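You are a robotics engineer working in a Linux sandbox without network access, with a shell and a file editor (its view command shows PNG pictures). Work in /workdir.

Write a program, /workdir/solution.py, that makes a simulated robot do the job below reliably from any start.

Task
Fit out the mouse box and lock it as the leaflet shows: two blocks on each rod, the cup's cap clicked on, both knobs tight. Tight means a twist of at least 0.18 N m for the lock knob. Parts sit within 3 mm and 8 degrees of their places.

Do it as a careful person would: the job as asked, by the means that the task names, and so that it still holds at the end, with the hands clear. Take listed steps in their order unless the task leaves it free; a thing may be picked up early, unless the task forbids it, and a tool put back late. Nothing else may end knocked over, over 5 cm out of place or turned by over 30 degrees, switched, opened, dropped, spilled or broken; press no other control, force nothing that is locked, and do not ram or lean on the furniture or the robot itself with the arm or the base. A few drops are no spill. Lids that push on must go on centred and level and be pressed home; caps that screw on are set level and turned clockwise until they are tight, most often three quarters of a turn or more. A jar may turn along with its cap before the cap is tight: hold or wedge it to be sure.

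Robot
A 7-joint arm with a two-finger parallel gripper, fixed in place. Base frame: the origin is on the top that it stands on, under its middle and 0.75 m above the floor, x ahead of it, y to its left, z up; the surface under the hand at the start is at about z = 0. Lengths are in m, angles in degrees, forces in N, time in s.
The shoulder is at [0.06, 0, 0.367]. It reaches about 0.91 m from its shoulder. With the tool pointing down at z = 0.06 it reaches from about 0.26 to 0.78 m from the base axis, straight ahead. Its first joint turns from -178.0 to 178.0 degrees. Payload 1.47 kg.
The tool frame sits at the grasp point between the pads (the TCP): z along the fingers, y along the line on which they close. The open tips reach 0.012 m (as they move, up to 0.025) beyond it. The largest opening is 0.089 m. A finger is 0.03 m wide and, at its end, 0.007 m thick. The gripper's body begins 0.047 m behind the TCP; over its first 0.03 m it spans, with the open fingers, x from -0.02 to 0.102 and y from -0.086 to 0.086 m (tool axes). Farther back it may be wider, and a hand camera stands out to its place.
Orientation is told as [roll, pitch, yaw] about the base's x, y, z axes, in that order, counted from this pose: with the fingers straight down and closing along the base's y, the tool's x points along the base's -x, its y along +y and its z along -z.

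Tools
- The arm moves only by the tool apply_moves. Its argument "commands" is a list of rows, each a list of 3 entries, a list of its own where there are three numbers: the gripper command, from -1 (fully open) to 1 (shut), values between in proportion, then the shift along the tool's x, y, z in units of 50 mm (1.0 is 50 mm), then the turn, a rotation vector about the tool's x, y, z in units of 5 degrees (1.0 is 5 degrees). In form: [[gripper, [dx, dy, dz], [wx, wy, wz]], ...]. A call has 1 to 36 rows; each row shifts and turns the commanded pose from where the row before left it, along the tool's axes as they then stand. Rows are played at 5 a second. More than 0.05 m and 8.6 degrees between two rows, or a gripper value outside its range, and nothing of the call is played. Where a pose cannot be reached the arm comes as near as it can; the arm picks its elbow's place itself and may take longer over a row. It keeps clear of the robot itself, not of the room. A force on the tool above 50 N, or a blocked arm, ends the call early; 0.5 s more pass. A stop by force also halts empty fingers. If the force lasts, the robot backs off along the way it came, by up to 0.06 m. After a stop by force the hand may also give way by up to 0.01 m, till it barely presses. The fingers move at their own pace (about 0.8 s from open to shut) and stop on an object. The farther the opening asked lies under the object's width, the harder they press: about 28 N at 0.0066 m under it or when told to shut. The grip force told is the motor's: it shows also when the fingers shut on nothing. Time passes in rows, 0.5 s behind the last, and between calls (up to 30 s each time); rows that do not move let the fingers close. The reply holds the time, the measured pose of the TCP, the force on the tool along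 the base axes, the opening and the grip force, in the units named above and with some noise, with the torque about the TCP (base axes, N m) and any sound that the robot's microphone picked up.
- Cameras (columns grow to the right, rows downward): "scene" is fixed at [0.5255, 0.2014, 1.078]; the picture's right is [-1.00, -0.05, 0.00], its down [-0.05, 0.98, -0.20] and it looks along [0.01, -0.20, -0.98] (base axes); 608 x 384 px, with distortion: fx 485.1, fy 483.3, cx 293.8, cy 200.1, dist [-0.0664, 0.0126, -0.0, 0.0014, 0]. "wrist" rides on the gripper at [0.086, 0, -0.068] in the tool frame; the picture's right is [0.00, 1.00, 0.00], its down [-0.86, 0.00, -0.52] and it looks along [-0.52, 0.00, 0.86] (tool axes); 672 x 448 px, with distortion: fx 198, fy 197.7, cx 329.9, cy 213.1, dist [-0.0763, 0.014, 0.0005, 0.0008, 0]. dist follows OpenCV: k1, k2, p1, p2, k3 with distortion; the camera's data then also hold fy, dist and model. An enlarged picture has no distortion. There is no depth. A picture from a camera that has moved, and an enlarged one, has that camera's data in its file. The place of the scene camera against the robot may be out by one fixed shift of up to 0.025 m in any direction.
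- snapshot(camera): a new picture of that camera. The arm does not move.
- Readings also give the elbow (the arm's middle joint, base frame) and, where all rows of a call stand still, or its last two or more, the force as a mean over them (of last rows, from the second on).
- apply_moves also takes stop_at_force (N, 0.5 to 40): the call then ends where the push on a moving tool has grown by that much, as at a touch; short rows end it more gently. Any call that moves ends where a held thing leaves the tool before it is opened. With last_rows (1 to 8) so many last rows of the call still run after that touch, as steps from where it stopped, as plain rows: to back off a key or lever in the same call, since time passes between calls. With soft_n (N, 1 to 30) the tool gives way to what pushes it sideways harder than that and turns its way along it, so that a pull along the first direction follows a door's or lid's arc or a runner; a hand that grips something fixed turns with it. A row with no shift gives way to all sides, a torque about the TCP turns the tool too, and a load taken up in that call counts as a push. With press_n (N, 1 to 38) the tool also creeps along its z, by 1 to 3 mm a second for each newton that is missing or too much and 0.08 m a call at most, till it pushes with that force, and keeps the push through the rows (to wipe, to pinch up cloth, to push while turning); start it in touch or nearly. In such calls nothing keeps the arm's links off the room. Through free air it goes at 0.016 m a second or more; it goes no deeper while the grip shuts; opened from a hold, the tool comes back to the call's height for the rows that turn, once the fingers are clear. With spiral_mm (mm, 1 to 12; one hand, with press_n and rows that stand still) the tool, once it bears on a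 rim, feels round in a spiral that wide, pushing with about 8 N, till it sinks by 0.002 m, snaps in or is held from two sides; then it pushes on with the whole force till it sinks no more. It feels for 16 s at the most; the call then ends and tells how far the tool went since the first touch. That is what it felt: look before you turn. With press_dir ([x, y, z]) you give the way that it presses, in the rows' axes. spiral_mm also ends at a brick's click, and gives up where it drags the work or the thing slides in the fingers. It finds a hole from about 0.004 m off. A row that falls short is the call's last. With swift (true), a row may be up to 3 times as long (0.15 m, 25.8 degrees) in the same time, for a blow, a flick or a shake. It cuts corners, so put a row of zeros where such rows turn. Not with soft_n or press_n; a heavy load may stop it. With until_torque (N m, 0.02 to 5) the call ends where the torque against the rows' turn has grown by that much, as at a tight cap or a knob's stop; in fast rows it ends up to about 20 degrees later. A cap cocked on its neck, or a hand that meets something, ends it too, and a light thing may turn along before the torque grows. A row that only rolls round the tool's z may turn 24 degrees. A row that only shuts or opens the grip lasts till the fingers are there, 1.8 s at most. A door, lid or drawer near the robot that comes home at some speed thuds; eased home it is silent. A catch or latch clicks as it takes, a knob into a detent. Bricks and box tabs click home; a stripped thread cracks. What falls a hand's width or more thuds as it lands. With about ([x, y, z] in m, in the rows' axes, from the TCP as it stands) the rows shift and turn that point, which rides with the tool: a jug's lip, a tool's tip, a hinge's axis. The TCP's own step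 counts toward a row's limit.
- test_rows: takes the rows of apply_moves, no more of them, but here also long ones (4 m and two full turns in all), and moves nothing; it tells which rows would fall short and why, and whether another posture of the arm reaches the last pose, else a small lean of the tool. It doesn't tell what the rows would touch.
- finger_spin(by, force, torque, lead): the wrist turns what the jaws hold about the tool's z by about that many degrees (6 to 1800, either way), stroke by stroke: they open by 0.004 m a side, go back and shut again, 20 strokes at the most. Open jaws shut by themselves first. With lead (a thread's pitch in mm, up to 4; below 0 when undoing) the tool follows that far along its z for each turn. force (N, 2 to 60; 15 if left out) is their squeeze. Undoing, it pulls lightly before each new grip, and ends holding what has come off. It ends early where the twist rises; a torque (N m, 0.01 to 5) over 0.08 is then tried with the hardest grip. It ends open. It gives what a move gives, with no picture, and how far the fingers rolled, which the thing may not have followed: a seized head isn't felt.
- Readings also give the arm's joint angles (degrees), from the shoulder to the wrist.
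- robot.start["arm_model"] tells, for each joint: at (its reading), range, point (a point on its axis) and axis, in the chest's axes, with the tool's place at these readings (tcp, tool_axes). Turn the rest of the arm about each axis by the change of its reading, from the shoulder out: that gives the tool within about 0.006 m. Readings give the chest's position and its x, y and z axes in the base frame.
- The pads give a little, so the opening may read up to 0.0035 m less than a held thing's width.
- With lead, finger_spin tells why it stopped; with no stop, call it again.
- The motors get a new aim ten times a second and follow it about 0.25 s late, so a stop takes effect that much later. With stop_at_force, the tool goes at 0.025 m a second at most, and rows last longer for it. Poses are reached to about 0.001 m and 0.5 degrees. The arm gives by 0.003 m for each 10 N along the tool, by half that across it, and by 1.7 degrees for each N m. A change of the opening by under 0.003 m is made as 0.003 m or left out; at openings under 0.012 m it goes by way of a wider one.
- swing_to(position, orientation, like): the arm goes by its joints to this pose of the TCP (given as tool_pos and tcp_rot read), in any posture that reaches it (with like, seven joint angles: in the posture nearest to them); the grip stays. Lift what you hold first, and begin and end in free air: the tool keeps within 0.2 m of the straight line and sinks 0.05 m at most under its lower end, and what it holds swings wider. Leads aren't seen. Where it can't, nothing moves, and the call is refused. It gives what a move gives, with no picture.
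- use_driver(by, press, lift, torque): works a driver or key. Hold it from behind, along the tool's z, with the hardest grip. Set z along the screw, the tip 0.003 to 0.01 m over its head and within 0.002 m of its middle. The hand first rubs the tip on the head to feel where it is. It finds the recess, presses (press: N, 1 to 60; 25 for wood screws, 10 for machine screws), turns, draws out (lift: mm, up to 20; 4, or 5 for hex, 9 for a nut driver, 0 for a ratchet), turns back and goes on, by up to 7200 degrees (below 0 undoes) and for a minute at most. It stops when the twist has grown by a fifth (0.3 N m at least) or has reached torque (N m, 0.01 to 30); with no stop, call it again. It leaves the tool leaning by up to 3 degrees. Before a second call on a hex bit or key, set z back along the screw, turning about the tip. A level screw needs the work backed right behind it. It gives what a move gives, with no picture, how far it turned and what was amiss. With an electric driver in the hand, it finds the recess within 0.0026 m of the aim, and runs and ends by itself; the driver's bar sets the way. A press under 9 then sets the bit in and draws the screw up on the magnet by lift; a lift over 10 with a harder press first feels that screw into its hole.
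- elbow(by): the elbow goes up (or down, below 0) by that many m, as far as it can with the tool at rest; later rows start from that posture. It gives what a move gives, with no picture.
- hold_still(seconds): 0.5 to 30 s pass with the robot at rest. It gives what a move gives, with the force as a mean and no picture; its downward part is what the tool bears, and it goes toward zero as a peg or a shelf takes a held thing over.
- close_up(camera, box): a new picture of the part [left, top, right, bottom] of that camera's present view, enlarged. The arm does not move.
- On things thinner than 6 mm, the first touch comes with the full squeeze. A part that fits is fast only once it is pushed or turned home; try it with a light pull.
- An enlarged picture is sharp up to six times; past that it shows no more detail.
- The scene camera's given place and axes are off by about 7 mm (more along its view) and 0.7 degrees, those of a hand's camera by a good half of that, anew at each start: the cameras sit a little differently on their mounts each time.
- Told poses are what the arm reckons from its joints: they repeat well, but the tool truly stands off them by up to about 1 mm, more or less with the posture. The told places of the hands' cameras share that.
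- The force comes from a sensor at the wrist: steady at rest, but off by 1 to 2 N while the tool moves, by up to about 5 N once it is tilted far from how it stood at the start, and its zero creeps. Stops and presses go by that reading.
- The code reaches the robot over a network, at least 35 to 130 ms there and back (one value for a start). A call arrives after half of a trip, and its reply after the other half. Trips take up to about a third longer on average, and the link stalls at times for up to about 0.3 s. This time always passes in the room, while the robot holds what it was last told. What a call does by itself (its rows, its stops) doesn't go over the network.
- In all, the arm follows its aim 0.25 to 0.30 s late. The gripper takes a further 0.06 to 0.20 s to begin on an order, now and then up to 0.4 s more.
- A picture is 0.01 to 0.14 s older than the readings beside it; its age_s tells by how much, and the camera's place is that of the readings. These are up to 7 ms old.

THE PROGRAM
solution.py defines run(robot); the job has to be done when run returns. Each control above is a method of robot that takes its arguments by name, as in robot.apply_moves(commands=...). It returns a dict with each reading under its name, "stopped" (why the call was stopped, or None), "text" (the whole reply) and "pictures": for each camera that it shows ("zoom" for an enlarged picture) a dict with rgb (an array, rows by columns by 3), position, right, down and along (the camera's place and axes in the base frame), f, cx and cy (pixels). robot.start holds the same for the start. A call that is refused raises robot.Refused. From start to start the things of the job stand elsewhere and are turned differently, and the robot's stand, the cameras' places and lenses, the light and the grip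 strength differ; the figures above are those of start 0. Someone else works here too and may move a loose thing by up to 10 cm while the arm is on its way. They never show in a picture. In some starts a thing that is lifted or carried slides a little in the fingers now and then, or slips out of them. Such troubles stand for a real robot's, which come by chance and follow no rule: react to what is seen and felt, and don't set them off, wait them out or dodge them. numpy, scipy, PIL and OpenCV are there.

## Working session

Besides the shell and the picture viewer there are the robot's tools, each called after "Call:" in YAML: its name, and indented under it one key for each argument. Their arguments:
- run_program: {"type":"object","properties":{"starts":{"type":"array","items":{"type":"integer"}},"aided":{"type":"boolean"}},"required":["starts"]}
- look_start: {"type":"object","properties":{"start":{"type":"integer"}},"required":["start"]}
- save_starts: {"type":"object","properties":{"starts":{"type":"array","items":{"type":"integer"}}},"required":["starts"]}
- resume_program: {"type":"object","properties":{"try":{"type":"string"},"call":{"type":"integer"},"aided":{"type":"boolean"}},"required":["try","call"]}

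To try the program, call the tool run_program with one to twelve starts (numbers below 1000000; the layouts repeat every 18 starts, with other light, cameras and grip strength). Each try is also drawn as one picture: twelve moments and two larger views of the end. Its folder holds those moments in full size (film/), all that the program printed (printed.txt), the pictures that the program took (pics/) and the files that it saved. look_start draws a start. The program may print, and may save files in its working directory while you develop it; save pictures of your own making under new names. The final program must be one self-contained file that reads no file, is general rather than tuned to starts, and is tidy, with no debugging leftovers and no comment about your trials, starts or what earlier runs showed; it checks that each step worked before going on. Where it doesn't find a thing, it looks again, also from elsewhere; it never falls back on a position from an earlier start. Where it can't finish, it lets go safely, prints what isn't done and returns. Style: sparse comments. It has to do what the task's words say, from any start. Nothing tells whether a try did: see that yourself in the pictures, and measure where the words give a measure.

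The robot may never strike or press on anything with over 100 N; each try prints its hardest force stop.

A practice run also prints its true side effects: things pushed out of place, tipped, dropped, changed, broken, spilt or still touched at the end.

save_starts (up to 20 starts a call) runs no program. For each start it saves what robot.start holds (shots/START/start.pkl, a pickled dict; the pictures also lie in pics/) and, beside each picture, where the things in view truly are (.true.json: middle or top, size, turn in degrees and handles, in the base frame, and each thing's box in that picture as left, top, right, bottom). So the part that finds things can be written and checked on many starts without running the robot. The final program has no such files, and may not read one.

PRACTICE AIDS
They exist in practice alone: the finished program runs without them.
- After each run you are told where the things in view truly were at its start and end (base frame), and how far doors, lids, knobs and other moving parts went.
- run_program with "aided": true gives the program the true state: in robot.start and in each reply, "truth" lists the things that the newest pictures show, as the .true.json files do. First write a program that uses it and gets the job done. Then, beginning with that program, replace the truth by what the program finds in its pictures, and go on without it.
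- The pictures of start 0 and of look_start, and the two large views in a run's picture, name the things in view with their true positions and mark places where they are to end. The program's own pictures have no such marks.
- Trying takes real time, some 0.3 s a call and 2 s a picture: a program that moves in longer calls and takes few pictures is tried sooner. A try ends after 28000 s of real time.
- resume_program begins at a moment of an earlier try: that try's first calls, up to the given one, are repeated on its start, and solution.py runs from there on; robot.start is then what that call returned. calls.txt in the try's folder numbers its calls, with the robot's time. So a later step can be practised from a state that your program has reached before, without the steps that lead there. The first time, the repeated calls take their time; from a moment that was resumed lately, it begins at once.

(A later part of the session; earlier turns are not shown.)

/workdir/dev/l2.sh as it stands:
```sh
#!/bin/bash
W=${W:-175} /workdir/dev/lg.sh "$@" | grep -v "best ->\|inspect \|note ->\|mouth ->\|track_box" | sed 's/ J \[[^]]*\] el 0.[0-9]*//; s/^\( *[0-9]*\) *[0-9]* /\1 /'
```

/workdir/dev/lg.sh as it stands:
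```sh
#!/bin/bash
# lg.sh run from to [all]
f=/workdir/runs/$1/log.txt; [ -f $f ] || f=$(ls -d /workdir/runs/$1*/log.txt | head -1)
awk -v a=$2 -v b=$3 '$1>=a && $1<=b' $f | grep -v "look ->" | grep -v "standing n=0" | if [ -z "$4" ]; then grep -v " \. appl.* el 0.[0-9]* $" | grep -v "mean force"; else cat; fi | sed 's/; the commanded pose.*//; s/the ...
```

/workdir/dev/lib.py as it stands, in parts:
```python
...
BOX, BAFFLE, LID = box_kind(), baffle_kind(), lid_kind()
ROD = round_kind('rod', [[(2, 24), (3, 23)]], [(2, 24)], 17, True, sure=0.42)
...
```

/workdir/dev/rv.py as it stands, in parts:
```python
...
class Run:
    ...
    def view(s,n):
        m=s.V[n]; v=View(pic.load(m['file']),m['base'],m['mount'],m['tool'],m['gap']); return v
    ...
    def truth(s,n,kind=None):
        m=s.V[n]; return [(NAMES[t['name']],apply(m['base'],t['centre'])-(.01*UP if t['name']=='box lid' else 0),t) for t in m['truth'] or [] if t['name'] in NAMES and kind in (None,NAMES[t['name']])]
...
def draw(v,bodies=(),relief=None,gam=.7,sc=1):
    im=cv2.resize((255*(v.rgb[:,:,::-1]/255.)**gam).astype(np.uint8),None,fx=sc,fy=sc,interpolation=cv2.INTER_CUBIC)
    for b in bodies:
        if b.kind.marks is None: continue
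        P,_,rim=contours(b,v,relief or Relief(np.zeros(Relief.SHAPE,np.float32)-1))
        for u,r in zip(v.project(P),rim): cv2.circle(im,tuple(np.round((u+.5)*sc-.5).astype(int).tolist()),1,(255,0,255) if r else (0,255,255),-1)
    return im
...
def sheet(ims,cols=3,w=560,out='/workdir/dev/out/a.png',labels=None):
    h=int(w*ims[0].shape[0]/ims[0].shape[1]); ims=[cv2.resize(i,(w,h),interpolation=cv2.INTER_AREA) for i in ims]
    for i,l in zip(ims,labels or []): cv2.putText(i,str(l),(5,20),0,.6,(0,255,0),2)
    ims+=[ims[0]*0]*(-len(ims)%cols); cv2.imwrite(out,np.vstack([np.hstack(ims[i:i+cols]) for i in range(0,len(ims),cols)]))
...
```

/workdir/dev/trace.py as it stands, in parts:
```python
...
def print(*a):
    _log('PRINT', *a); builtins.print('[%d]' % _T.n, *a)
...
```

Call:
run_program:
  starts: [48,49,50,51,52,53,54,55,56,57]
  aided: true

```text
start 48: the program ran to its end; ended at 1457 s after 901 calls; force stops 0; side effects: mouse rod0 is still touched; picture: runs/031_start48/film.png
truly, at the start (base frame, m): baffle middle [0.397, 0.419, 0.03], turned -135.0 degrees; bait rod middle [0.382, 0.085, 0.029], turned -135.0 degrees; bait block middle [0.332, 0.397, 0.013], turned -24.0 degrees; bait block middle [0.301, 0.255, 0.013], turned -43.0 degrees; baffle middle [0.31, 0.331, 0.03], turned -135.0 degrees; bait rod middle [0.343, 0.046, 0.029], turned -135.0 degrees; bait block middle [0.236, 0.177, 0.013], turned 39.0 degrees; bait block middle [0.348, 0.132, 0.013], turned 33.0 degrees; lure cup middle [0.204, 0.277, 0.018], turned -90.0 degrees; box lid middle [0.615, 0.474, 0.017], turned -45.0 degrees; lock knob middle [0.299, 0.057, 0.014], turned -125.0 degrees; lock knob middle [0.269, 0.098, 0.014], turned 74.0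 degrees; vented cap middle [0.234, 0.03, 0.01], turned 68.0 degrees; mouse box kit board middle [0.428, 0.301, 0.01], turned -135.0 degrees
truly, at the end (base frame, m): baffle middle [0.495, 0.316, 0.056], turned -134.0 degrees; bait rod middle [0.475, 0.226, 0.041], turned 165.0 degrees; bait block middle [0.332, 0.397, 0.013], turned -24.0 degrees; bait block middle [0.301, 0.255, 0.013], turned -43.0 degrees; baffle middle [0.395, 0.239, 0.039], turned -111.0 degrees; bait rod middle [0.343, 0.046, 0.029], turned -135.0 degrees; bait block middle [0.236, 0.177, 0.013], turned 39.0 degrees; lure cup middle [0.204, 0.277, 0.018], turned -90.0 degrees; box lid middle [0.615, 0.474, 0.017], turned -45.0 degrees; lock knob middle [0.299, 0.057, 0.014], turned -125.0 degrees; lock knob middle [0.27, 0.098, 0.014], turned 74.0 degrees; vented cap middle [0.234, 0.03, 0.01], turned 68.0 degrees; mouse box middle [0.458, 0.262, 0.051], turned -134.0 degrees; mouse box kit board middle [0.428, 0.301, 0.01], turned -135.0 degrees; leaflet middle [0.456, -0.067, 0.133], turned -135.0 degrees; blue cold water paddle middle [0.741, 0.105, 0.2], turned to -0.0 degrees (shut 0.0, open 20.0)
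truly, parts that move: blue cold water paddle turns from 0 (shut) to 20 (open) degrees: -0 at the start, -0 to -0 on the way, -0 at the end; red hot water paddle turns from 0 (shut) to 20 (open) degrees: -0 at the start, -0 to -0 on the way, -0 at the end
[67] INJECT baffle 0.09
[68] the baffle slipped out
[113] INJECT baffle 0.76
[114] the baffle slipped out
[135] the baffle was not between the fingers
[156] the baffle was not between the fingers
[243] the baffle was not between the fingers
[264] the baffle was not between the fingers
[285] the baffle could not be gripped where it lay
[390] the baffle could not be gripped where it lay
[486] the baffle could not be gripped where it lay
[582] the baffle could not be gripped where it lay
[678] the baffle could not be gripped where it lay
[774] the baffle could not be gripped where it lay
[861] GIVEN UP ('baffle', -1, 0)
[872] INJECT rod 0.53
[873] the rod slipped out
 self.look_in_hand(arm.look(part.at, kind.size.max() / 2 + 0.02, part), False):
                                                               ~~~~~~~~^^^^^^^^^^^^^^^^^^^^^^^^^^^^^^^^^^^^^^^^^^^
  File "solution.py", line 2126, in w
    try: r = fn(s, *a, **k)
             ~~^^^^^^^^^^^^
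  File "solution.py", line 1178, in look
    picture = self.robot.close_up(camera='wrist', box=[int(round(edge)) for edge in box])['pictures']['zoom']
              ~~~~~~~~~~~~~~~~~~~^^^^^^^^^^^^^^^^^^^^^^^^^^^^^^^^^^^^^^^^^^^^^^^^^^^^^^^^
  File "solution.py", line 2104, in call
    if _T.n > _T.cap: raise RuntimeError('call cap')
                      ^^^^^^^^^^^^^^^^^^^^^^^^^^^^^^
RuntimeError: call cap

calls 901 pics 259 cpu 389 rss 458

start 49: the program ran to its end; ended at 306 s after 217 calls; force stops 0; side effects: none; picture: runs/031_start49/film.png
truly, at the start (base frame, m): baffle middle [0.397, 0.419, 0.03], turned -135.0 degrees; bait block middle [0.31, 0.117, 0.013], turned -152.0 degrees; bait block middle [0.175, 0.26, 0.013], turned 1.0 degrees; baffle middle [0.31, 0.331, 0.03], turned -135.0 degrees; bait rod middle [0.343, 0.046, 0.029], turned -135.0 degrees; bait block middle [0.296, 0.17, 0.013], turned -136.0 degrees; bait block middle [0.28, 0.361, 0.013], turned -167.0 degrees; lure cup middle [0.255, 0.204, 0.018], turned -9.0 degrees; box lid middle [0.615, 0.474, 0.017], turned -45.0 degrees; lock knob middle [0.26, 0.103, 0.014], turned -43.0 degrees; lock knob middle [0.189, 0.069, 0.014], turned -72.0 degrees; vented cap middle [0.203, 0.161, 0.01], turned -155.0 degrees
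truly, at the end (base frame, m): baffle middle [0.497, 0.323, 0.056], turned -135.0 degrees; bait rod middle [0.527, 0.293, 0.055], turned -169.0 degrees; bait block middle [0.31, 0.117, 0.013], turned -152.0 degrees; bait block middle [0.175, 0.26, 0.013], turned 1.0 degrees; baffle middle [0.405, 0.231, 0.056], turned -135.0 degrees; bait rod middle [0.435, 0.202, 0.055], turned -109.0 degrees; bait block middle [0.296, 0.17, 0.013], turned -136.0 degrees; bait block middle [0.28, 0.361, 0.013], turned -167.0 degrees; lure cup middle [0.255, 0.204, 0.018], turned -9.0 degrees; box lid middle [0.615, 0.474, 0.017], turned -45.0 degrees; lock knob middle [0.26, 0.103, 0.014], turned -43.0 degrees; lock knob middle [0.189, 0.069, 0.014], turned -72.0 degrees; vented cap middle [0.203, 0.161, 0.01], turned -155.0 degrees; mouse box middle [0.46, 0.269, 0.051], turned -135.0 degrees; mouse box kit board middle [0.428, 0.301, 0.01], turned -135.0 degrees; leaflet middle [0.456, -0.067, 0.133], turned -135.0 degrees
truly, parts that move: blue cold water paddle turns from 0 (shut) to 20 (open) degrees: -0 at the start, -0 to -0 on the way, -0 at the end; red hot water paddle turns from 0 (shut) to 20 (open) degrees: -0 at the start, -0 to -0 on the way, -0 at the end
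[90] INJECT baffle 0.92
[91] the baffle slipped out
[114] INJECT rod 0.16
[115] the rod slipped out
[164] INJECT rod 0.07
[165] the rod slipped out
[217] The box is fitted out and locked.
calls 217 pics 57 cpu 38 rss 351

start 50: the program ran to its end; ended at 1406 s after 901 calls; force stops 0; side effects: none; picture: runs/031_start50/film.png
truly, at the start (base frame, m): baffle middle [0.627, 0.015, 0.03], turned 180.0 degrees; bait rod middle [0.38, -0.21, 0.029], turned 180.0 degrees; bait block middle [0.386, -0.107, 0.013], turned -116.0 degrees; bait block middle [0.43, -0.016, 0.013], turned -129.0 degrees; baffle middle [0.503, 0.015, 0.03], turned 180.0 degrees; bait rod middle [0.325, -0.21, 0.029], turned 180.0 degrees; bait block middle [0.318, -0.145, 0.013], turned 180.0 degrees; bait block middle [0.57, 0.069, 0.013], turned 8.0 degrees; lure cup middle [0.465, 0.054, 0.018], turned 116.0 degrees; box lid middle [0.82, -0.1, 0.017], turned -90.0 degrees; lock knob middle [0.27, -0.172, 0.014], turned 100.0 degrees; lock knob middle [0.205, -0.123, 0.012], turned -9.0 degrees; vented cap middle [0.298, -0.029, 0.01], turned 110.0 degrees; mouse box middle [0.565, -0.135, 0.051], turned 180.0 degrees; mouse box kit board middle [0.565, -0.09, 0.01], turned 180.0 degrees; leaflet middle [0.325, -0.37, 0.133], turned 180.0 degrees
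truly, at the end (base frame, m): baffle middle [0.503, -0.1, 0.033], turned -168.0 degrees; bait block middle [0.386, -0.107, 0.013], turned -116.0 degrees; bait block middle [0.43, -0.016, 0.013], turned -129.0 degrees; baffle middle [0.629, -0.124, 0.056], turned 180.0 degrees; bait rod middle [0.325, -0.21, 0.029], turned 180.0 degrees; bait block middle [0.318, -0.145, 0.013], turned 180.0 degrees; bait block middle [0.57, 0.069, 0.013], turned 8.0 degrees; lure cup middle [0.465, 0.054, 0.018], turned 116.0 degrees; box lid middle [0.82, -0.1, 0.017], turned -90.0 degrees; lock knob middle [0.27, -0.172, 0.014], turned 100.0 degrees; lock knob middle [0.205, -0.123, 0.012], turned -9.0 degrees; vented cap middle [0.298, -0.029, 0.01], turned 110.0 degrees; mouse box middle [0.565, -0.135, 0.051], turned 180.0 degrees; mouse box kit board middle [0.565, -0.09, 0.01], turned 180.0 degrees; leaflet middle [0.325, -0.37, 0.133], turned 180.0 degrees; blue cold water paddle middle [0.648, -0.45, 0.2], turned to -0.0 degrees (shut 0.0, open 20.0)
truly, parts that move: blue cold water paddle turns from 0 (shut) to 20 (open) degrees: -0 at the start, -0 to -0 on the way, -0 at the end; red hot water paddle turns from 0 (shut) to 20 (open) degrees: -0 at the start, -0 to -0 on the way, -0 at the end; spray bottle trigger turns from 0 (shut) to 20 (open) degrees: -0 at the start, -0 to -0 on the way, -0 at the end
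[71] INJECT baffle 0.09
[72] the baffle slipped out
[94] the baffle was not between the fingers
[141] the baffle was not between the fingers
[244] the baffle is not where it was put
[265] INJECT baffle 0.70
[266] the baffle slipped out
[287] the baffle could not be gripped where it lay
[308] the baffle could not be gripped where it lay
[329] the baffle could not be gripped where it lay
[425] the baffle could not be gripped where it lay
[522] the baffle could not be gripped where it lay
[620] the baffle could not be gripped where it lay
[699] the baffle could not be gripped where it lay
[787] the baffle could not be gripped where it lay
[875] GIVEN UP ('baffle', -1, 0)
[887] INJECT rod 0.43
[888] the rod slipped out
, 2 * half), half, self.slant(point, heading, 24)))
                 ~~~~~~~~~^^^^^^^^^^^^^^^^^^^^^^^^^^^^^^^^^^^^^^^^^^^^^^^^^^^^^^^^^^^^^^^^^^
  File "solution.py", line 1502, in view
    self.go(goal)
    ~~~~~~~^^^^^^
  File "solution.py", line 1476, in go
    stopped = self.arm.follow(self.route(goal, in_hand=self.in_hand))
  File "solution.py", line 1123, in follow
    self.reading = self.robot.apply_moves(commands=rows[i:i + 36], **options)
                   ~~~~~~~~~~~~~~~~~~~~~~^^^^^^^^^^^^^^^^^^^^^^^^^^^^^^^^^^^^
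  File "solution.py", line 2104, in call
    if _T.n > _T.cap: raise RuntimeError('call cap')
                      ^^^^^^^^^^^^^^^^^^^^^^^^^^^^^^
RuntimeError: call cap

calls 901 pics 262 cpu 355 rss 428

start 51: the program ran to its end; ended at 1510 s after 901 calls; force stops 0; side effects: none; picture: runs/031_start51/film.png
truly, at the start (base frame, m): baffle middle [0.433, 0.454, 0.03], turned -135.0 degrees; bait rod middle [0.417, 0.12, 0.029], turned -135.0 degrees; bait block middle [0.223, 0.318, 0.013], turned -97.0 degrees; bait block middle [0.38, 0.16, 0.013], turned -74.0 degrees; baffle middle [0.345, 0.366, 0.03], turned -135.0 degrees; bait rod middle [0.378, 0.081, 0.029], turned -135.0 degrees; bait block middle [0.342, 0.12, 0.013], turned -171.0 degrees; bait block middle [0.327, 0.201, 0.013], turned -153.0 degrees; lure cup middle [0.291, 0.253, 0.018], turned 27.0 degrees; box lid middle [0.65, 0.509, 0.017], turned -45.0 degrees; lock knob middle [0.247, 0.047, 0.012], turned -138.0 degrees; lock knob middle [0.243, 0.133, 0.014], turned 169.0 degrees; vented cap middle [0.212, 0.219, 0.01], turned -135.0 degrees; leaflet middle [0.491, -0.032, 0.133], turned -135.0 degrees; mouse box middle [0.495, 0.304, 0.051], turned -135.0 degrees; mouse box kit board middle [0.463, 0.336, 0.01], turned -135.0 degrees
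truly, at the end (base frame, m): baffle middle [0.441, 0.267, 0.056], turned -135.0 degrees; bait rod middle [0.482, 0.228, 0.034], turned 132.0 degrees; bait block middle [0.223, 0.318, 0.013], turned -97.0 degrees; bait block middle [0.38, 0.16, 0.013], turned -74.0 degrees; baffle middle [0.533, 0.358, 0.056], turned -135.0 degrees; bait block middle [0.342, 0.12, 0.013], turned -171.0 degrees; bait block middle [0.327, 0.201, 0.013], turned -153.0 degrees; lure cup middle [0.291, 0.253, 0.018], turned 27.0 degrees; box lid middle [0.651, 0.509, 0.017], turned -45.0 degrees; lock knob middle [0.247, 0.047, 0.012], turned -138.0 degrees; lock knob middle [0.243, 0.133, 0.014], turned 169.0 degrees; vented cap middle [0.212, 0.219, 0.01], turned -135.0 degrees; mouse box middle [0.495, 0.304, 0.051], turned -135.0 degrees; mouse box kit board middle [0.463, 0.336, 0.01], turned -135.0 degrees; red hot water paddle middle [0.851, 0.21, 0.2], turned to -0.0 degrees (shut 0.0, open 20.0); blue cold water paddle middle [0.776, 0.14, 0.2], turned to -0.0 degrees (shut 0.0, open 20.0)
truly, parts that move: blue cold water paddle turns from 0 (shut) to 20 (open) degrees: -0 at the start, -0 to -0 on the way, -0 at the end; red hot water paddle turns from 0 (shut) to 20 (open) degrees: -0 at the start, -0 to -0 on the way, -0 at the end
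[71] INJECT baffle 0.18
[72] the baffle slipped out
[135] the baffle is not where it was put
[156] INJECT baffle 0.11
[157] the baffle slipped out
[192] the baffle is not where it was put
[235] INJECT rod 0.51
[236] the rod slipped out
[268] the rod could not be gripped where it lay
[299] the rod could not be gripped where it lay
[330] the rod could not be gripped where it lay
[362] the rod could not be gripped where it lay
[393] the rod could not be gripped where it lay
[656] the rod could not be gripped where it lay
, 2 * half), half, self.slant(point, heading, 24)))
                 ~~~~~~~~~^^^^^^^^^^^^^^^^^^^^^^^^^^^^^^^^^^^^^^^^^^^^^^^^^^^^^^^^^^^^^^^^^^
  File "solution.py", line 1502, in view
    self.go(goal)
    ~~~~~~~^^^^^^
  File "solution.py", line 1476, in go
    stopped = self.arm.follow(self.route(goal, in_hand=self.in_hand))
  File "solution.py", line 1123, in follow
    self.reading = self.robot.apply_moves(commands=rows[i:i + 36], **options)
                   ~~~~~~~~~~~~~~~~~~~~~~^^^^^^^^^^^^^^^^^^^^^^^^^^^^^^^^^^^^
  File "solution.py", line 2104, in call
    if _T.n > _T.cap: raise RuntimeError('call cap')
                      ^^^^^^^^^^^^^^^^^^^^^^^^^^^^^^
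RuntimeError: call cap

calls 901 pics 252 cpu 369 rss 464

start 52: the program ran to its end; ended at 575 s after 424 calls; force stops 0; side effects: none; picture: runs/031_start52/film.png
truly, at the start (base frame, m): baffle middle [0.433, 0.454, 0.03], turned -135.0 degrees; bait rod middle [0.417, 0.12, 0.029], turned -135.0 degrees; bait block middle [0.355, 0.194, 0.013], turned -83.0 degrees; bait block middle [0.3, 0.305, 0.013], turned -154.0 degrees; baffle middle [0.345, 0.366, 0.03], turned -135.0 degrees; bait rod middle [0.378, 0.081, 0.029], turned -135.0 degrees; bait block middle [0.345, 0.434, 0.013], turned -41.0 degrees; bait block middle [0.279, 0.195, 0.013], turned 43.0 degrees; lure cup middle [0.411, 0.496, 0.018], turned 51.0 degrees; box lid middle [0.65, 0.509, 0.017], turned -45.0 degrees; lock knob middle [0.301, 0.07, 0.014], turned 40.0 degrees; lock knob middle [0.205, 0.089, 0.012], turned 71.0 degrees; vented cap middle [0.24, 0.148, 0.01], turned 42.0 degrees; mouse box kit board middle [0.463, 0.336, 0.01], turned -135.0 degrees; mouse box middle [0.495, 0.304, 0.051], turned -135.0 degrees
truly, at the end (base frame, m): baffle middle [0.451, 0.369, 0.029], turned -135.0 degrees; bait rod middle [0.47, 0.237, 0.055], turned -6.0 degrees; bait block middle [0.355, 0.194, 0.013], turned -83.0 degrees; bait block middle [0.3, 0.305, 0.013], turned -154.0 degrees; baffle middle [0.532, 0.358, 0.056], turned -135.0 degrees; bait rod middle [0.562, 0.329, 0.055], turned -119.0 degrees; bait block middle [0.345, 0.434, 0.013], turned -41.0 degrees; bait block middle [0.279, 0.194, 0.013], turned 43.0 degrees; lure cup middle [0.411, 0.496, 0.018], turned 51.0 degrees; box lid middle [0.65, 0.509, 0.017], turned -45.0 degrees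; lock knob middle [0.301, 0.07, 0.014], turned 40.0 degrees; lock knob middle [0.205, 0.089, 0.012], turned 71.0 degrees; vented cap middle [0.24, 0.148, 0.01], turned 42.0 degrees; mouse box middle [0.495, 0.304, 0.051], turned -135.0 degrees; mouse box kit board middle [0.463, 0.336, 0.01], turned -135.0 degrees; leaflet middle [0.491, -0.032, 0.133], turned -135.0 degrees
truly, parts that move: blue cold water paddle turns from 0 (shut) to 20 (open) degrees: -0 at the start, -0 to -0 on the way, -0 at the end; spray bottle trigger turns from 0 (shut) to 20 (open) degrees: -0 at the start, -0 to -0 on the way, -0 at the end; red hot water paddle turns from 0 (shut) to 20 (open) degrees: -0 at the start, -0 to -0 on the way, -0 at the end
[73] INJECT baffle 0.07
[74] the baffle slipped out
[107] no baffle is in sight
[177] INJECT baffle 0.41
[178] the baffle slipped out
[247] the baffle was not found
[247] GIVEN UP ('baffle', -1, 0)
[258] the rod slipped out
[279] INJECT rod 0.06
[280] the rod slipped out
[334] INJECT rod 0.44
[335] the rod slipped out
[373] the rod was set down to be gripped anew
[424] The box is fitted out and locked.
calls 424 pics 115 cpu 94 rss 336

start 53: the program ran to its end; ended at 460 s after 313 calls; force stops 0; side effects: none; picture: runs/031_start53/film.png
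truly, at the start (base frame, m): baffle middle [0.627, 0.015, 0.03], turned 180.0 degrees; bait rod middle [0.38, -0.21, 0.029], turned 180.0 degrees; bait block middle [0.379, -0.041, 0.013], turned -91.0 degrees; bait block middle [0.323, -0.117, 0.013], turned -73.0 degrees; baffle middle [0.503, 0.015, 0.03], turned 180.0 degrees; bait rod middle [0.325, -0.21, 0.029], turned 180.0 degrees; bait block middle [0.332, 0.058, 0.013], turned -158.0 degrees; bait block middle [0.533, 0.062, 0.013], turned -97.0 degrees; lure cup middle [0.38, 0.005, 0.018], turned 180.0 degrees; box lid middle [0.82, -0.1, 0.017], turned -90.0 degrees; lock knob middle [0.228, -0.154, 0.014], turned -78.0 degrees; lock knob middle [0.204, -0.082, 0.012], turned 87.0 degrees; vented cap middle [0.271, -0.041, 0.01], turned -92.0 degrees; mouse box kit board middle [0.565, -0.09, 0.01], turned 180.0 degrees; mouse box middle [0.565, -0.135, 0.051], turned 180.0 degrees; leaflet middle [0.325, -0.37, 0.133], turned 180.0 degrees
truly, at the end (base frame, m): baffle middle [0.629, -0.123, 0.056], turned -179.0 degrees; bait block middle [0.379, -0.041, 0.013], turned -91.0 degrees; bait block middle [0.323, -0.117, 0.013], turned -73.0 degrees; baffle middle [0.5, -0.124, 0.056], turned -180.0 degrees; bait rod middle [0.5, -0.166, 0.055], turned -18.0 degrees; bait block middle [0.332, 0.058, 0.013], turned -158.0 degrees; bait block middle [0.533, 0.062, 0.013], turned -97.0 degrees; lure cup middle [0.38, 0.005, 0.018], turned 180.0 degrees; box lid middle [0.82, -0.1, 0.017], turned -90.0 degrees; lock knob middle [0.228, -0.154, 0.014], turned -78.0 degrees; lock knob middle [0.204, -0.082, 0.012], turned 87.0 degrees; vented cap middle [0.271, -0.041, 0.01], turned -92.0 degrees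; mouse box middle [0.565, -0.136, 0.051], turned -180.0 degrees; mouse box kit board middle [0.565, -0.09, 0.01], turned 180.0 degrees; blue cold water paddle middle [0.648, -0.45, 0.2], turned to -0.0 degrees (shut 0.0, open 20.0); leaflet middle [0.325, -0.37, 0.133], turned 180.0 degrees
truly, parts that move: blue cold water paddle turns from 0 (shut) to 20 (open) degrees: -0 at the start, -0 to -0 on the way, -0 at the end; red hot water paddle turns from 0 (shut) to 20 (open) degrees: -0 at the start, -0 to -0 on the way, -0 at the end
[97] INJECT baffle 0.42
[98] the baffle slipped out
[120] the arm fell short: None
[165] INJECT rod 0.16
[166] the rod slipped out
[240] INJECT rod 0.26
[241] the rod slipped out
[270] the rod was set down to be gripped anew
[313] The box is fitted out and locked.
calls 313 pics 76 cpu 73 rss 342

start 54: the program ran to its end; ended at 1187 s after 703 calls; force stops 0; side effects: none; picture: runs/031_start54/film.png
truly, at the start (base frame, m): baffle middle [0.627, 0.015, 0.03], turned 180.0 degrees; bait rod middle [0.38, -0.21, 0.029], turned 180.0 degrees; bait block middle [0.383, -0.065, 0.013], turned -35.0 degrees; bait block middle [0.706, -0.02, 0.013], turned -45.0 degrees; baffle middle [0.503, 0.015, 0.03], turned 180.0 degrees; bait rod middle [0.325, -0.21, 0.029], turned 180.0 degrees; bait block middle [0.418, 0.026, 0.013], turned 166.0 degrees; bait block middle [0.311, -0.127, 0.013], turned 98.0 degrees; lure cup middle [0.574, 0.067, 0.018], turned 99.0 degrees; box lid middle [0.844, -0.048, 0.017], turned 80.0 degrees; lock knob middle [0.216, -0.174, 0.014], turned -108.0 degrees; lock knob middle [0.216, -0.103, 0.014], turned 19.0 degrees; vented cap middle [0.279, -0.052, 0.01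], turned -100.0 degrees; mouse box kit board middle [0.565, -0.09, 0.01], turned 180.0 degrees; mouse box middle [0.565, -0.135, 0.051], turned 180.0 degrees
truly, at the end (base frame, m): baffle middle [0.63, -0.123, 0.056], turned -180.0 degrees; bait rod middle [0.338, -0.261, 0.008], turned -119.0 degrees; bait block middle [0.383, -0.065, 0.013], turned -35.0 degrees; bait block middle [0.706, -0.02, 0.013], turned -45.0 degrees; baffle middle [0.501, -0.123, 0.056], turned 0.0 degrees; bait block middle [0.418, 0.026, 0.013], turned 166.0 degrees; bait block middle [0.311, -0.127, 0.013], turned 98.0 degrees; lure cup middle [0.574, 0.067, 0.018], turned 99.0 degrees; box lid middle [0.844, -0.048, 0.017], turned 80.0 degrees; lock knob middle [0.216, -0.174, 0.014], turned -108.0 degrees; lock knob middle [0.216, -0.103, 0.014], turned 19.0 degrees; vented cap middle [0.279, -0.052, 0.01], turned -100.0 degrees; leaflet middle [0.325, -0.37, 0.133], turned 180.0 degrees; old toothbrush middle [0.09, -0.18, 0.008], turned -176.0 degrees; mouse box middle [0.565, -0.135, 0.051], turned 180.0 degrees; blue cold water paddle middle [0.648, -0.45, 0.2], turned to -0.0 degrees (shut 0.0, open 20.0)
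truly, parts that move: blue cold water paddle turns from 0 (shut) to 20 (open) degrees: -0 at the start, -0 to -0 on the way, -0 at the end; red hot water paddle turns from 0 (shut) to 20 (open) degrees: -0 at the start, -0 to -0 on the way, -0 at the end
[69] INJECT baffle 0.67
[70] the baffle slipped out
[135] INJECT baffle 0.51
[136] the baffle slipped out
[202] INJECT rod 0.27
[203] the rod slipped out
[236] the rod could not be gripped where it lay
[266] the rod could not be gripped where it lay
[296] the rod could not be gripped where it lay
[318] the rod could not be gripped where it lay
[347] the rod could not be gripped where it lay
[368] the rod could not be gripped where it lay
[391] the rod could not be gripped where it lay
[604] the rod could not be gripped where it lay
[643] the rod was set down to be gripped anew
[687] INJECT rod 0.14
[688] the rod slipped out
[701] GIVEN UP ('rod', -1, 0)
[703] The box is fitted out and locked.
calls 703 pics 171 cpu 303 rss 436

start 55: the program ran to its end; ended at 485 s after 318 calls; force stops 0; side effects: none; picture: runs/031_start55/film.png
truly, at the start (base frame, m): baffle middle [0.433, 0.454, 0.03], turned -135.0 degrees; bait rod middle [0.417, 0.12, 0.029], turned -135.0 degrees; bait block middle [0.359, 0.17, 0.013], turned -153.0 degrees; bait block middle [0.283, 0.269, 0.013], turned 38.0 degrees; baffle middle [0.345, 0.366, 0.03], turned -135.0 degrees; bait rod middle [0.378, 0.081, 0.029], turned -135.0 degrees; bait block middle [0.327, 0.122, 0.013], turned -135.0 degrees; bait block middle [0.3, 0.214, 0.013], turned 172.0 degrees; lure cup middle [0.238, 0.324, 0.018], turned -14.0 degrees; box lid middle [0.65, 0.509, 0.017], turned -45.0 degrees; lock knob middle [0.283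, 0.078, 0.014], turned -135.0 degrees; lock knob middle [0.222, 0.089, 0.014], turned -77.0 degrees; vented cap middle [0.212, 0.219, 0.01], turned -135.0 degrees; mouse box kit board middle [0.463, 0.336, 0.01], turned -135.0 degrees; mouse box middle [0.495, 0.304, 0.051], turned -135.0 degrees
truly, at the end (base frame, m): baffle middle [0.441, 0.267, 0.056], turned 45.0 degrees; bait rod middle [0.47, 0.237, 0.055], turned -64.0 degrees; bait block middle [0.359, 0.17, 0.013], turned -153.0 degrees; bait block middle [0.283, 0.269, 0.013], turned 38.0 degrees; baffle middle [0.532, 0.359, 0.056], turned -135.0 degrees; bait rod middle [0.562, 0.329, 0.055], turned -118.0 degrees; bait block middle [0.327, 0.122, 0.013], turned -135.0 degrees; bait block middle [0.3, 0.214, 0.013], turned 172.0 degrees; lure cup middle [0.238, 0.324, 0.018], turned -14.0 degrees; box lid middle [0.65, 0.509, 0.017], turned -45.0 degrees; lock knob middle [0.283, 0.078, 0.014], turned -135.0 degrees; lock knob middle [0.222, 0.089, 0.014], turned -77.0 degrees; vented cap middle [0.212, 0.219, 0.01], turned -135.0 degrees; mouse box middle [0.495, 0.304, 0.051], turned -135.0 degrees; mouse box kit board middle [0.463, 0.336, 0.01], turned -135.0 degrees; blue cold water paddle middle [0.776, 0.14, 0.2], turned to -0.0 degrees (shut 0.0, open 20.0)
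truly, parts that move: blue cold water paddle turns from 0 (shut) to 20 (open) degrees: -0 at the start, -0 to -0 on the way, -0 at the end; red hot water paddle turns from 0 (shut) to 20 (open) degrees: -0 at the start, -0 to -0 on the way, -0 at the end
[68] INJECT baffle 0.18
[69] the baffle slipped out
[117] the baffle was not between the fingers
[183] INJECT rod 0.34
[184] the rod slipped out
[245] the rod was set down to be gripped anew
[275] INJECT rod 0.05
[276] the rod slipped out
[318] The box is fitted out and locked.
calls 318 pics 77 cpu 86 rss 348

start 56: the program ran to its end; ended at 600 s after 368 calls; force stops 0; side effects: none; picture: runs/031_start56/film.png
truly, at the start (base frame, m): baffle middle [0.397, 0.419, 0.03], turned -135.0 degrees; bait rod middle [0.382, 0.085, 0.029], turned -135.0 degrees; bait block middle [0.326, 0.134, 0.013], turned 113.0 degrees; bait block middle [0.247, 0.141, 0.013], turned 81.0 degrees; baffle middle [0.31, 0.331, 0.03], turned -135.0 degrees; bait rod middle [0.343, 0.046, 0.029], turned -135.0 degrees; bait block middle [0.307, 0.074, 0.013], turned -157.0 degrees; bait block middle [0.273, 0.246, 0.013], turned 71.0 degrees; lure cup middle [0.304, 0.397, 0.018], turned -175.0 degrees; box lid middle [0.674, 0.463, 0.017], turned -48.0 degrees; lock knob middle [0.241, 0.021, 0.014], turned -91.0 degrees; lock knob middle [0.206, 0.062, 0.014], turned -3.0 degrees; vented cap middle [0.177, 0.184, 0.01], turned -135.0 degrees; mouse box kit board middle [0.428, 0.301, 0.01], turned -135.0 degrees; mouse box middle [0.46, 0.269, 0.051], turned -135.0 degrees
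truly, at the end (base frame, m): baffle middle [0.406, 0.232, 0.056], turned 45.0 degrees; bait rod middle [0.435, 0.202, 0.055], turned -61.0 degrees; bait block middle [0.326, 0.134, 0.013], turned 113.0 degrees; baffle middle [0.497, 0.323, 0.056], turned -135.0 degrees; bait block middle [0.273, 0.246, 0.013], turned 71.0 degrees; lure cup middle [0.304, 0.397, 0.018], turned -175.0 degrees; box lid middle [0.674, 0.463, 0.017], turned -48.0 degrees; lock knob middle [0.241, 0.021, 0.014], turned -91.0 degrees; lock knob middle [0.206, 0.062, 0.014], turned -3.0 degrees; vented cap middle [0.177, 0.184, 0.01], turned -135.0 degrees; mouse box middle [0.46, 0.269, 0.051], turned -135.0 degrees; mouse box kit board middle [0.428, 0.301, 0.01], turned -135.0 degrees; leaflet middle [0.456, -0.067, 0.133], turned -135.0 degrees; blue cold water paddle middle [0.741, 0.105, 0.2], turned to -0.0 degrees (shut 0.0, open 20.0); red hot water paddle middle [0.816, 0.175, 0.2], turned to -0.0 degrees (shut 0.0, open 20.0); drip tray grille middle [0.801, 0.12, 0.028], turned -137.0 degrees
truly, parts that move: blue cold water paddle turns from 0 (shut) to 20 (open) degrees: -0 at the start, -0 to -0 on the way, -0 at the end; red hot water paddle turns from 0 (shut) to 20 (open) degrees: -0 at the start, -0 to -0 on the way, -0 at the end
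[66] INJECT baffle 0.18
[67] the baffle slipped out
[97] the baffle slipped out
[142] INJECT baffle 0.34
[143] the baffle slipped out
[165] the arm fell short: None
[210] INJECT rod 0.43
[211] the rod slipped out
[247] the rod is not where it was
[276] the rod was set down to be gripped anew
[309] the arm fell short: None
[333] INJECT rod 0.09
[334] the rod slipped out
[368] The box is fitted out and locked.
calls 368 pics 86 cpu 103 rss 336

start 57: the program ran to its end; ended at 655 s after 439 calls; force stops 0; side effects: none; picture: runs/031_start57/film.png
truly, at the start (base frame, m): baffle middle [0.433, 0.454, 0.03], turned -135.0 degrees; bait rod middle [0.417, 0.12, 0.029], turned -135.0 degrees; bait block middle [0.267, 0.27, 0.013], turned -78.0 degrees; bait block middle [0.329, 0.234, 0.013], turned 51.0 degrees; baffle middle [0.345, 0.366, 0.03], turned -135.0 degrees; bait rod middle [0.378, 0.081, 0.029], turned -135.0 degrees; bait block middle [0.347, 0.158, 0.013], turned -73.0 degrees; bait block middle [0.233, 0.314, 0.013], turned -62.0 degrees; lure cup middle [0.272, 0.361, 0.018], turned -27.0 degrees; box lid middle [0.65, 0.509, 0.017], turned -45.0 degrees; lock knob middle [0.304, 0.052, 0.014], turned -17.0 degrees; lock knob middle [0.253, 0.14, 0.014], turned 91.0 degrees; vented cap middle [0.212, 0.219, 0.01], turned -135.0 degrees; mouse box middle [0.495, 0.304, 0.051], turned -135.0 degrees; mouse box kit board middle [0.463, 0.336, 0.01], turned -135.0 degrees; leaflet middle [0.491, -0.032, 0.133], turned -135.0 degrees
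truly, at the end (base frame, m): baffle middle [0.448, 0.366, 0.029], turned 45.0 degrees; bait rod middle [0.47, 0.237, 0.055], turned 95.0 degrees; bait block middle [0.267, 0.27, 0.013], turned -78.0 degrees; bait block middle [0.329, 0.234, 0.013], turned 51.0 degrees; baffle middle [0.532, 0.358, 0.056], turned -135.0 degrees; bait rod middle [0.562, 0.329, 0.055], turned -123.0 degrees; bait block middle [0.347, 0.158, 0.013], turned -73.0 degrees; bait block middle [0.233, 0.314, 0.013], turned -62.0 degrees; lure cup middle [0.272, 0.361, 0.018], turned -27.0 degrees; box lid middle [0.65, 0.509, 0.017], turned -45.0 degrees; lock knob middle [0.304, 0.052, 0.014], turned -17.0 degrees; lock knob middle [0.253, 0.14, 0.014], turned 91.0 degrees; vented cap middle [0.212, 0.219, 0.01], turned -135.0 degrees; mouse box middle [0.495, 0.304, 0.051], turned -135.0 degrees; mouse box kit board middle [0.463, 0.336, 0.01], turned -135.0 degrees; leaflet middle [0.491, -0.032, 0.133], turned -135.0 degrees
truly, parts that move: blue cold water paddle turns from 0 (shut) to 20 (open) degrees: -0 at the start, -0 to -0 on the way, -0 at the end; red hot water paddle turns from 0 (shut) to 20 (open) degrees: -0 at the start, -0 to -0 on the way, -0 at the end
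[68] INJECT baffle 0.67
[69] the baffle slipped out
[99] the baffle was set down to be gripped anew
[170] INJECT baffle 0.47
[171] the baffle slipped out
[240] the baffle was not found
[240] GIVEN UP ('baffle', -1, 0)
[251] INJECT rod 0.22
[252] the rod slipped out
[287] the rod is not where it was
[308] INJECT rod 0.16
[309] the rod slipped out
[338] the rod was set down to be gripped anew
[357] the rod was not between the fingers
[439] The box is fitted out and locked.
calls 439 pics 111 cpu 140 rss 340
```

```bash
cd /workdir; W=170 dev/l2.sh 031_start52 178 247 all | grep -v "apply" | cut -c1-170 | head -50; cat dev/rv.py
```

```text
178  PRINT the baffle slipped out
178  hunt ('baffle', array([ -3.5,  64.8, 150.8]))
247  PRINT the baffle was not found
247  PRINT GIVEN UP ('baffle', -1, 0)
247  fetch rod [-185.3  -75.6   28.9] tilt 0.0 err [ 0.8 -0.6 -0.7] tilt 0
import sys; sys.path.insert(0,'/workdir/dev')
from lib import *; import pic,pickle,glob,time
np.set_printoptions(precision=2,suppress=True,linewidth=170)
KINDS={k.name:k for k in (BAFFLE,ROD,BLOCK,CUP,CAP,KNOB,LID,STUD,ROD_HOLDER,BAFFLE_HOLDER)}
NAMES={'baffle':BAFFLE,'bait rod':ROD,'bait block':BLOCK,'lure cup':CUP,'vented cap':CAP,'lock knob':KNOB,'box lid':LID}
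class Run:
    def __init__(s,d):
        s.d=d if d.startswith('/') else '/workdir/runs/'+d; s.V={v['n']:v for v in pickle.load(open(s.d+'/views.pkl','rb'))}
        fs=[f for f in sorted(glob.glob(s.d+'/pics/*_zoom.png'),key=lambda f:int(f.split('/')[-1].split('_')[0]))]; fs=fs[1:1+len(s.V)]
        for v,f in zip(s.V.values(),fs): v['file']=f
        s._bare=None
    def view(s,n):
        m=s.V[n]; v=View(pic.load(m['file']),m['base'],m['mount'],m['tool'],m['gap']); return v
    def bodies(s,n): return [Body(KINDS[k],p.copy()) for k,p,h in s.V[n]['parts'] if not h]
    def held(s,n):
        m=s.V[n]; return next((Body(KINDS[k],m['tool']@m['in_hand']) for k,p,h in m['parts'] if h),None)
    def bare(s,n):
        if s._bare is None: s._bare=Relief.bare(list(s.V.values())[-1]['base'])
        return s._bare
    def relief(s,n,bodies=None): return s.bare(n).plus([Body(BOX,s.V[n]['box']).cloud]+[b.cloud for b in (s.bodies(n) if bodies is None else bodies)])
    def truth(s,n,kind=None):
        m=s.V[n]; return [(NAMES[t['name']],apply(m['base'],t['centre'])-(.01*UP if t['name']=='box lid' else 0),t) for t in m['truth'] or [] if t['name'] in NAMES and kind in (None,NAMES[t['name']])]
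    def by(s,name): return [n for n,v in s.V.items() if name in v['caller'][-2:]]
def draw(v,bodies=(),relief=None,gam=.7,sc=1):
    im=cv2.resize((255*(v.rgb[:,:,::-1]/255.)**gam).astype(np.uint8),None,fx=sc,fy=sc,interpolation=cv2.INTER_CUBIC)
    for b in bodies:
        if b.kind.marks is None: continue
        P,_,rim=contours(b,v,relief or Relief(np.zeros(Relief.SHAPE,np.float32)-1))
        for u,r in zip(v.project(P),rim): cv2.circle(im,tuple(np.round((u+.5)*sc-.5).astype(int).tolist()),1,(255,0,255) if r else (0,255,255),-1)
    return im
def hits(v,b,rel,sc=2,w=300,h=900,gam=.7):
    im=draw(v,sc=sc,gam=gam); P,_,rim=contours(b,v,rel); Q,N,c=trace(b,v,rel,MM); ok=abs((N*(Q-v.eye)).sum(1))<max(.4*MM,1/v.scale(b.at))
    for pts,col in ((P,(0,0,255)),(Q[ok],(0,255,0))):
        for u in v.project(pts): cv2.circle(im,tuple(np.round((u+.5)*sc-.5).astype(int).tolist()),2,col,-1)
    u=(v.project(b.hull).max(0)+v.project(b.hull).min(0))/2*sc; im=np.pad(im,((900,900),(900,900),(0,0)))
    return im[int(u[1])+900-h//2:int(u[1])+900+h//2,int(u[0])+900-w//2:int(u[0])+900+w//2]
def sheet(ims,cols=3,w=560,out='/workdir/dev/out/a.png',labels=None):
    h=int(w*ims[0].shape[0]/ims[0].shape[1]); ims=[cv2.resize(i,(w,h),interpolation=cv2.INTER_AREA) for i in ims]
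    for i,l in zip(ims,labels or []): cv2.putText(i,str(l),(5,20),0,.6,(0,255,0),2)
    ims+=[ims[0]*0]*(-len(ims)%cols); cv2.imwrite(out,np.vstack([np.hstack(ims[i:i+cols]) for i in range(0,len(ims),cols)]))
if __name__=='__main__':
    r=Run(sys.argv[1]); ns=[int(a) for a in sys.argv[2:] if a.isdigit()]
    sheet([draw(r.view(n),(r.bodies(n)+[b for b in [r.held(n)] if b])*('plain' not in sys.argv)) for n in ns],min(3,len(ns)),labels=ns)
```

```bash
cd /workdir && sed -n '/^178/,/^247/p' runs/031_start52/log.txt | grep -v " \. " | cut -c1-190 | head -30; python - <<'EOF'
import sys; sys.path.insert(0,'/workdir/dev')
from rv import *
ims=[];L=[]
for run,lo,hi in (('031_start52',178,247),('031_start57',171,240),('031_start48',114,135),('031_start50',266,287),('031_start51',236,268),('031_start54',203,236)):
    r=Run(run); ns=[n for n in r.V if lo<n<=hi]; print(run,ns[:8],[( (p*1e3).round(),t.get('tilt'),t.get('turn')) for k,p,t in r.truth(ns[0]) if k in (BAFFLE,ROD)])
    for n in ns[:1]+ns[2:3]: ims.append(draw(r.view(n))); L.append(run[-2:]+' '+str(n))
sheet(ims,4,450,labels=L)
EOF
```

```text
178   29  PRINT the baffle slipped out
178   29  hunt ('baffle', array([ -3.5,  64.8, 150.8]))
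181   30   look -> pic 181 f 356
181   30   best -> baffle standing n=23640 0.31 [ 0. 78. 30.] t0; 0.30 [ -7.  71. 105.] t0; 0.11 [17. 72. 52.] t0; -0.15 [-4. 71. 52.] t0
181   30   best -> baffle fallen n=66000 0.17 [12. 72. 68.] t77; 0.05 [10. 71. 64.] t82; 0.01 [18. 71. 70.] t73; -0.19 [ 9. 72. 51.] t72; -0.50 [20. 72. 43.] t67
181   30   inspect ('baffle', array([ 0. , 78.2, 37.5]), 0.045)
184   31    look -> pic 184 f 392
187   31    look -> pic 187 f 393
190   31    look -> pic 190 f 391
190   32    best -> baffle standing n=26280 0.16 [15. 72. 30.] t0; 0.00 [28. 72. 30.] t0; -0.03 [51. 72. 30.] t0; -0.15 [-5. 71. 30.] t0
190   33    best -> baffle fallen n=54000 0.13 [16. 71. 31.] t5; 0.11 [16. 71. 30.] t4; -0.21 [12. 70. 34.] t17; -1.12 [30. 70. 27.] t53; -1.18 [18. 69. 25.] t53
190   33   inspect -> 0.16 baffle [15.4 71.6 29.5] tilt 0.0 err [ 1.3 -5.4 -0.2] tilt 14
190   33   inspect ('baffle', array([-3.5, 64.8, 41. ]), 0.06)
193   33    look -> pic 193 f 358
196   34    look -> pic 196 f 357
199   34    look -> pic 199 f 357
199   35    best -> baffle standing n=28200 0.14 [15. 72. 30.] t0; -0.01 [30. 72. 30.] t0; -0.05 [50. 72. 30.] t0; -0.10 [-2. 72. 30.] t0
199   36    best -> baffle fallen n=60000 0.34 [15. 76. 29.] t11; -0.30 [15. 73. 29.] t19; -0.84 [15. 70. 28.] t34; -1.09 [22. 70. 28.] t57; -1.19 [-3. 69. 25.] t48
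199   36   inspect -> 0.34 baffle [15.1 75.8 29.4] tilt 11.1 err [ 1.  -1.2 -0.3] tilt 14
202   36   look -> pic 202 f 357
202   36   best -> baffle standing n=0 
202   36   best -> baffle fallen n=0 
202   36   inspect ('baffle', array([-54.5,  -0.3,  40.5]), 0.085)
205   36    look -> pic 205 f 362
208   36    look -> pic 208 f 362
211   36    look -> pic 211 f 362
211   37    best -> baffle standing n=3300 0.00 [-16.  73.  52.] t0; 0.00 [-22.  66. 105.] t0; -0.17 [12. 67. 55.] t0; -0.21 [-36.  70.  52.] t0
211   38    best -> baffle fallen n=24000 -0.00 [-2. 74. 48.] t23; -0.05 [-1. 73. 52.] t9; -0.10 [ 9. 71. 52.] t4; -0.14 [-19.  72.  52.] t4; -0.21 [-17.  71.  54.] t7
211   38   inspect -> 0.00 baffle [-15.5  73.1  52. ] tilt 0.0 err [-29.7  -4.   22.4] tilt 14
214   38   look -> pic 214 f 357
031_start52 [181, 184, 187, 190, 193, 196, 199, 202] [(array([14., 77., 30.]), 14, None), (array([-186.,  -75.,   30.]), 0, None), (array([64., 12., 57.]), 0, None), (array([-241.,  -75.,   30.]), 0, None)]
031_start57 [174, 177, 180, 183, 186, 189, 192, 195] [(array([11., 77., 29.]), 170, None), (array([-185.,  -75.,   29.]), 0, None), (array([65., 12., 56.]), 0, None), (array([-240.,  -75.,   29.]), 0, None)]
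031_start48 [117, 120, 123, 126] [(array([65., 12., 56.]), 0, None), (array([-185.,  -75.,   29.]), 0, None), (array([-59.,  29.,  40.]), 72, None), (array([-240.,  -74.,   29.]), 0, None)]
031_start50 [269, 272, 275, 278] [(array([-62.,  32.,  38.]), 77, None), (array([-186.,  -77.,   29.]), 0, None), (array([63.,  9., 56.]), 0, None), (array([-241.,  -77.,   29.]), 0, None)]
031_start51 [239, 243, 246, 249, 252, 255, 259] [(array([-65.,  13.,  55.]), 0, None), (array([-52., -52.,  33.]), 90, None), (array([64., 12., 55.]), 0, None), (array([-241.,  -74.,   28.]), 0, None)]
031_start54 [206, 209, 212, 215, 218, 225, 228, 236] [(array([66., 12., 56.]), 0, None), (array([-115., -102.,    8.]), 90, None), (array([-63.,  12.,  56.]), 0, None), (array([-239.,  -75.,   29.]), 0, None)]
```

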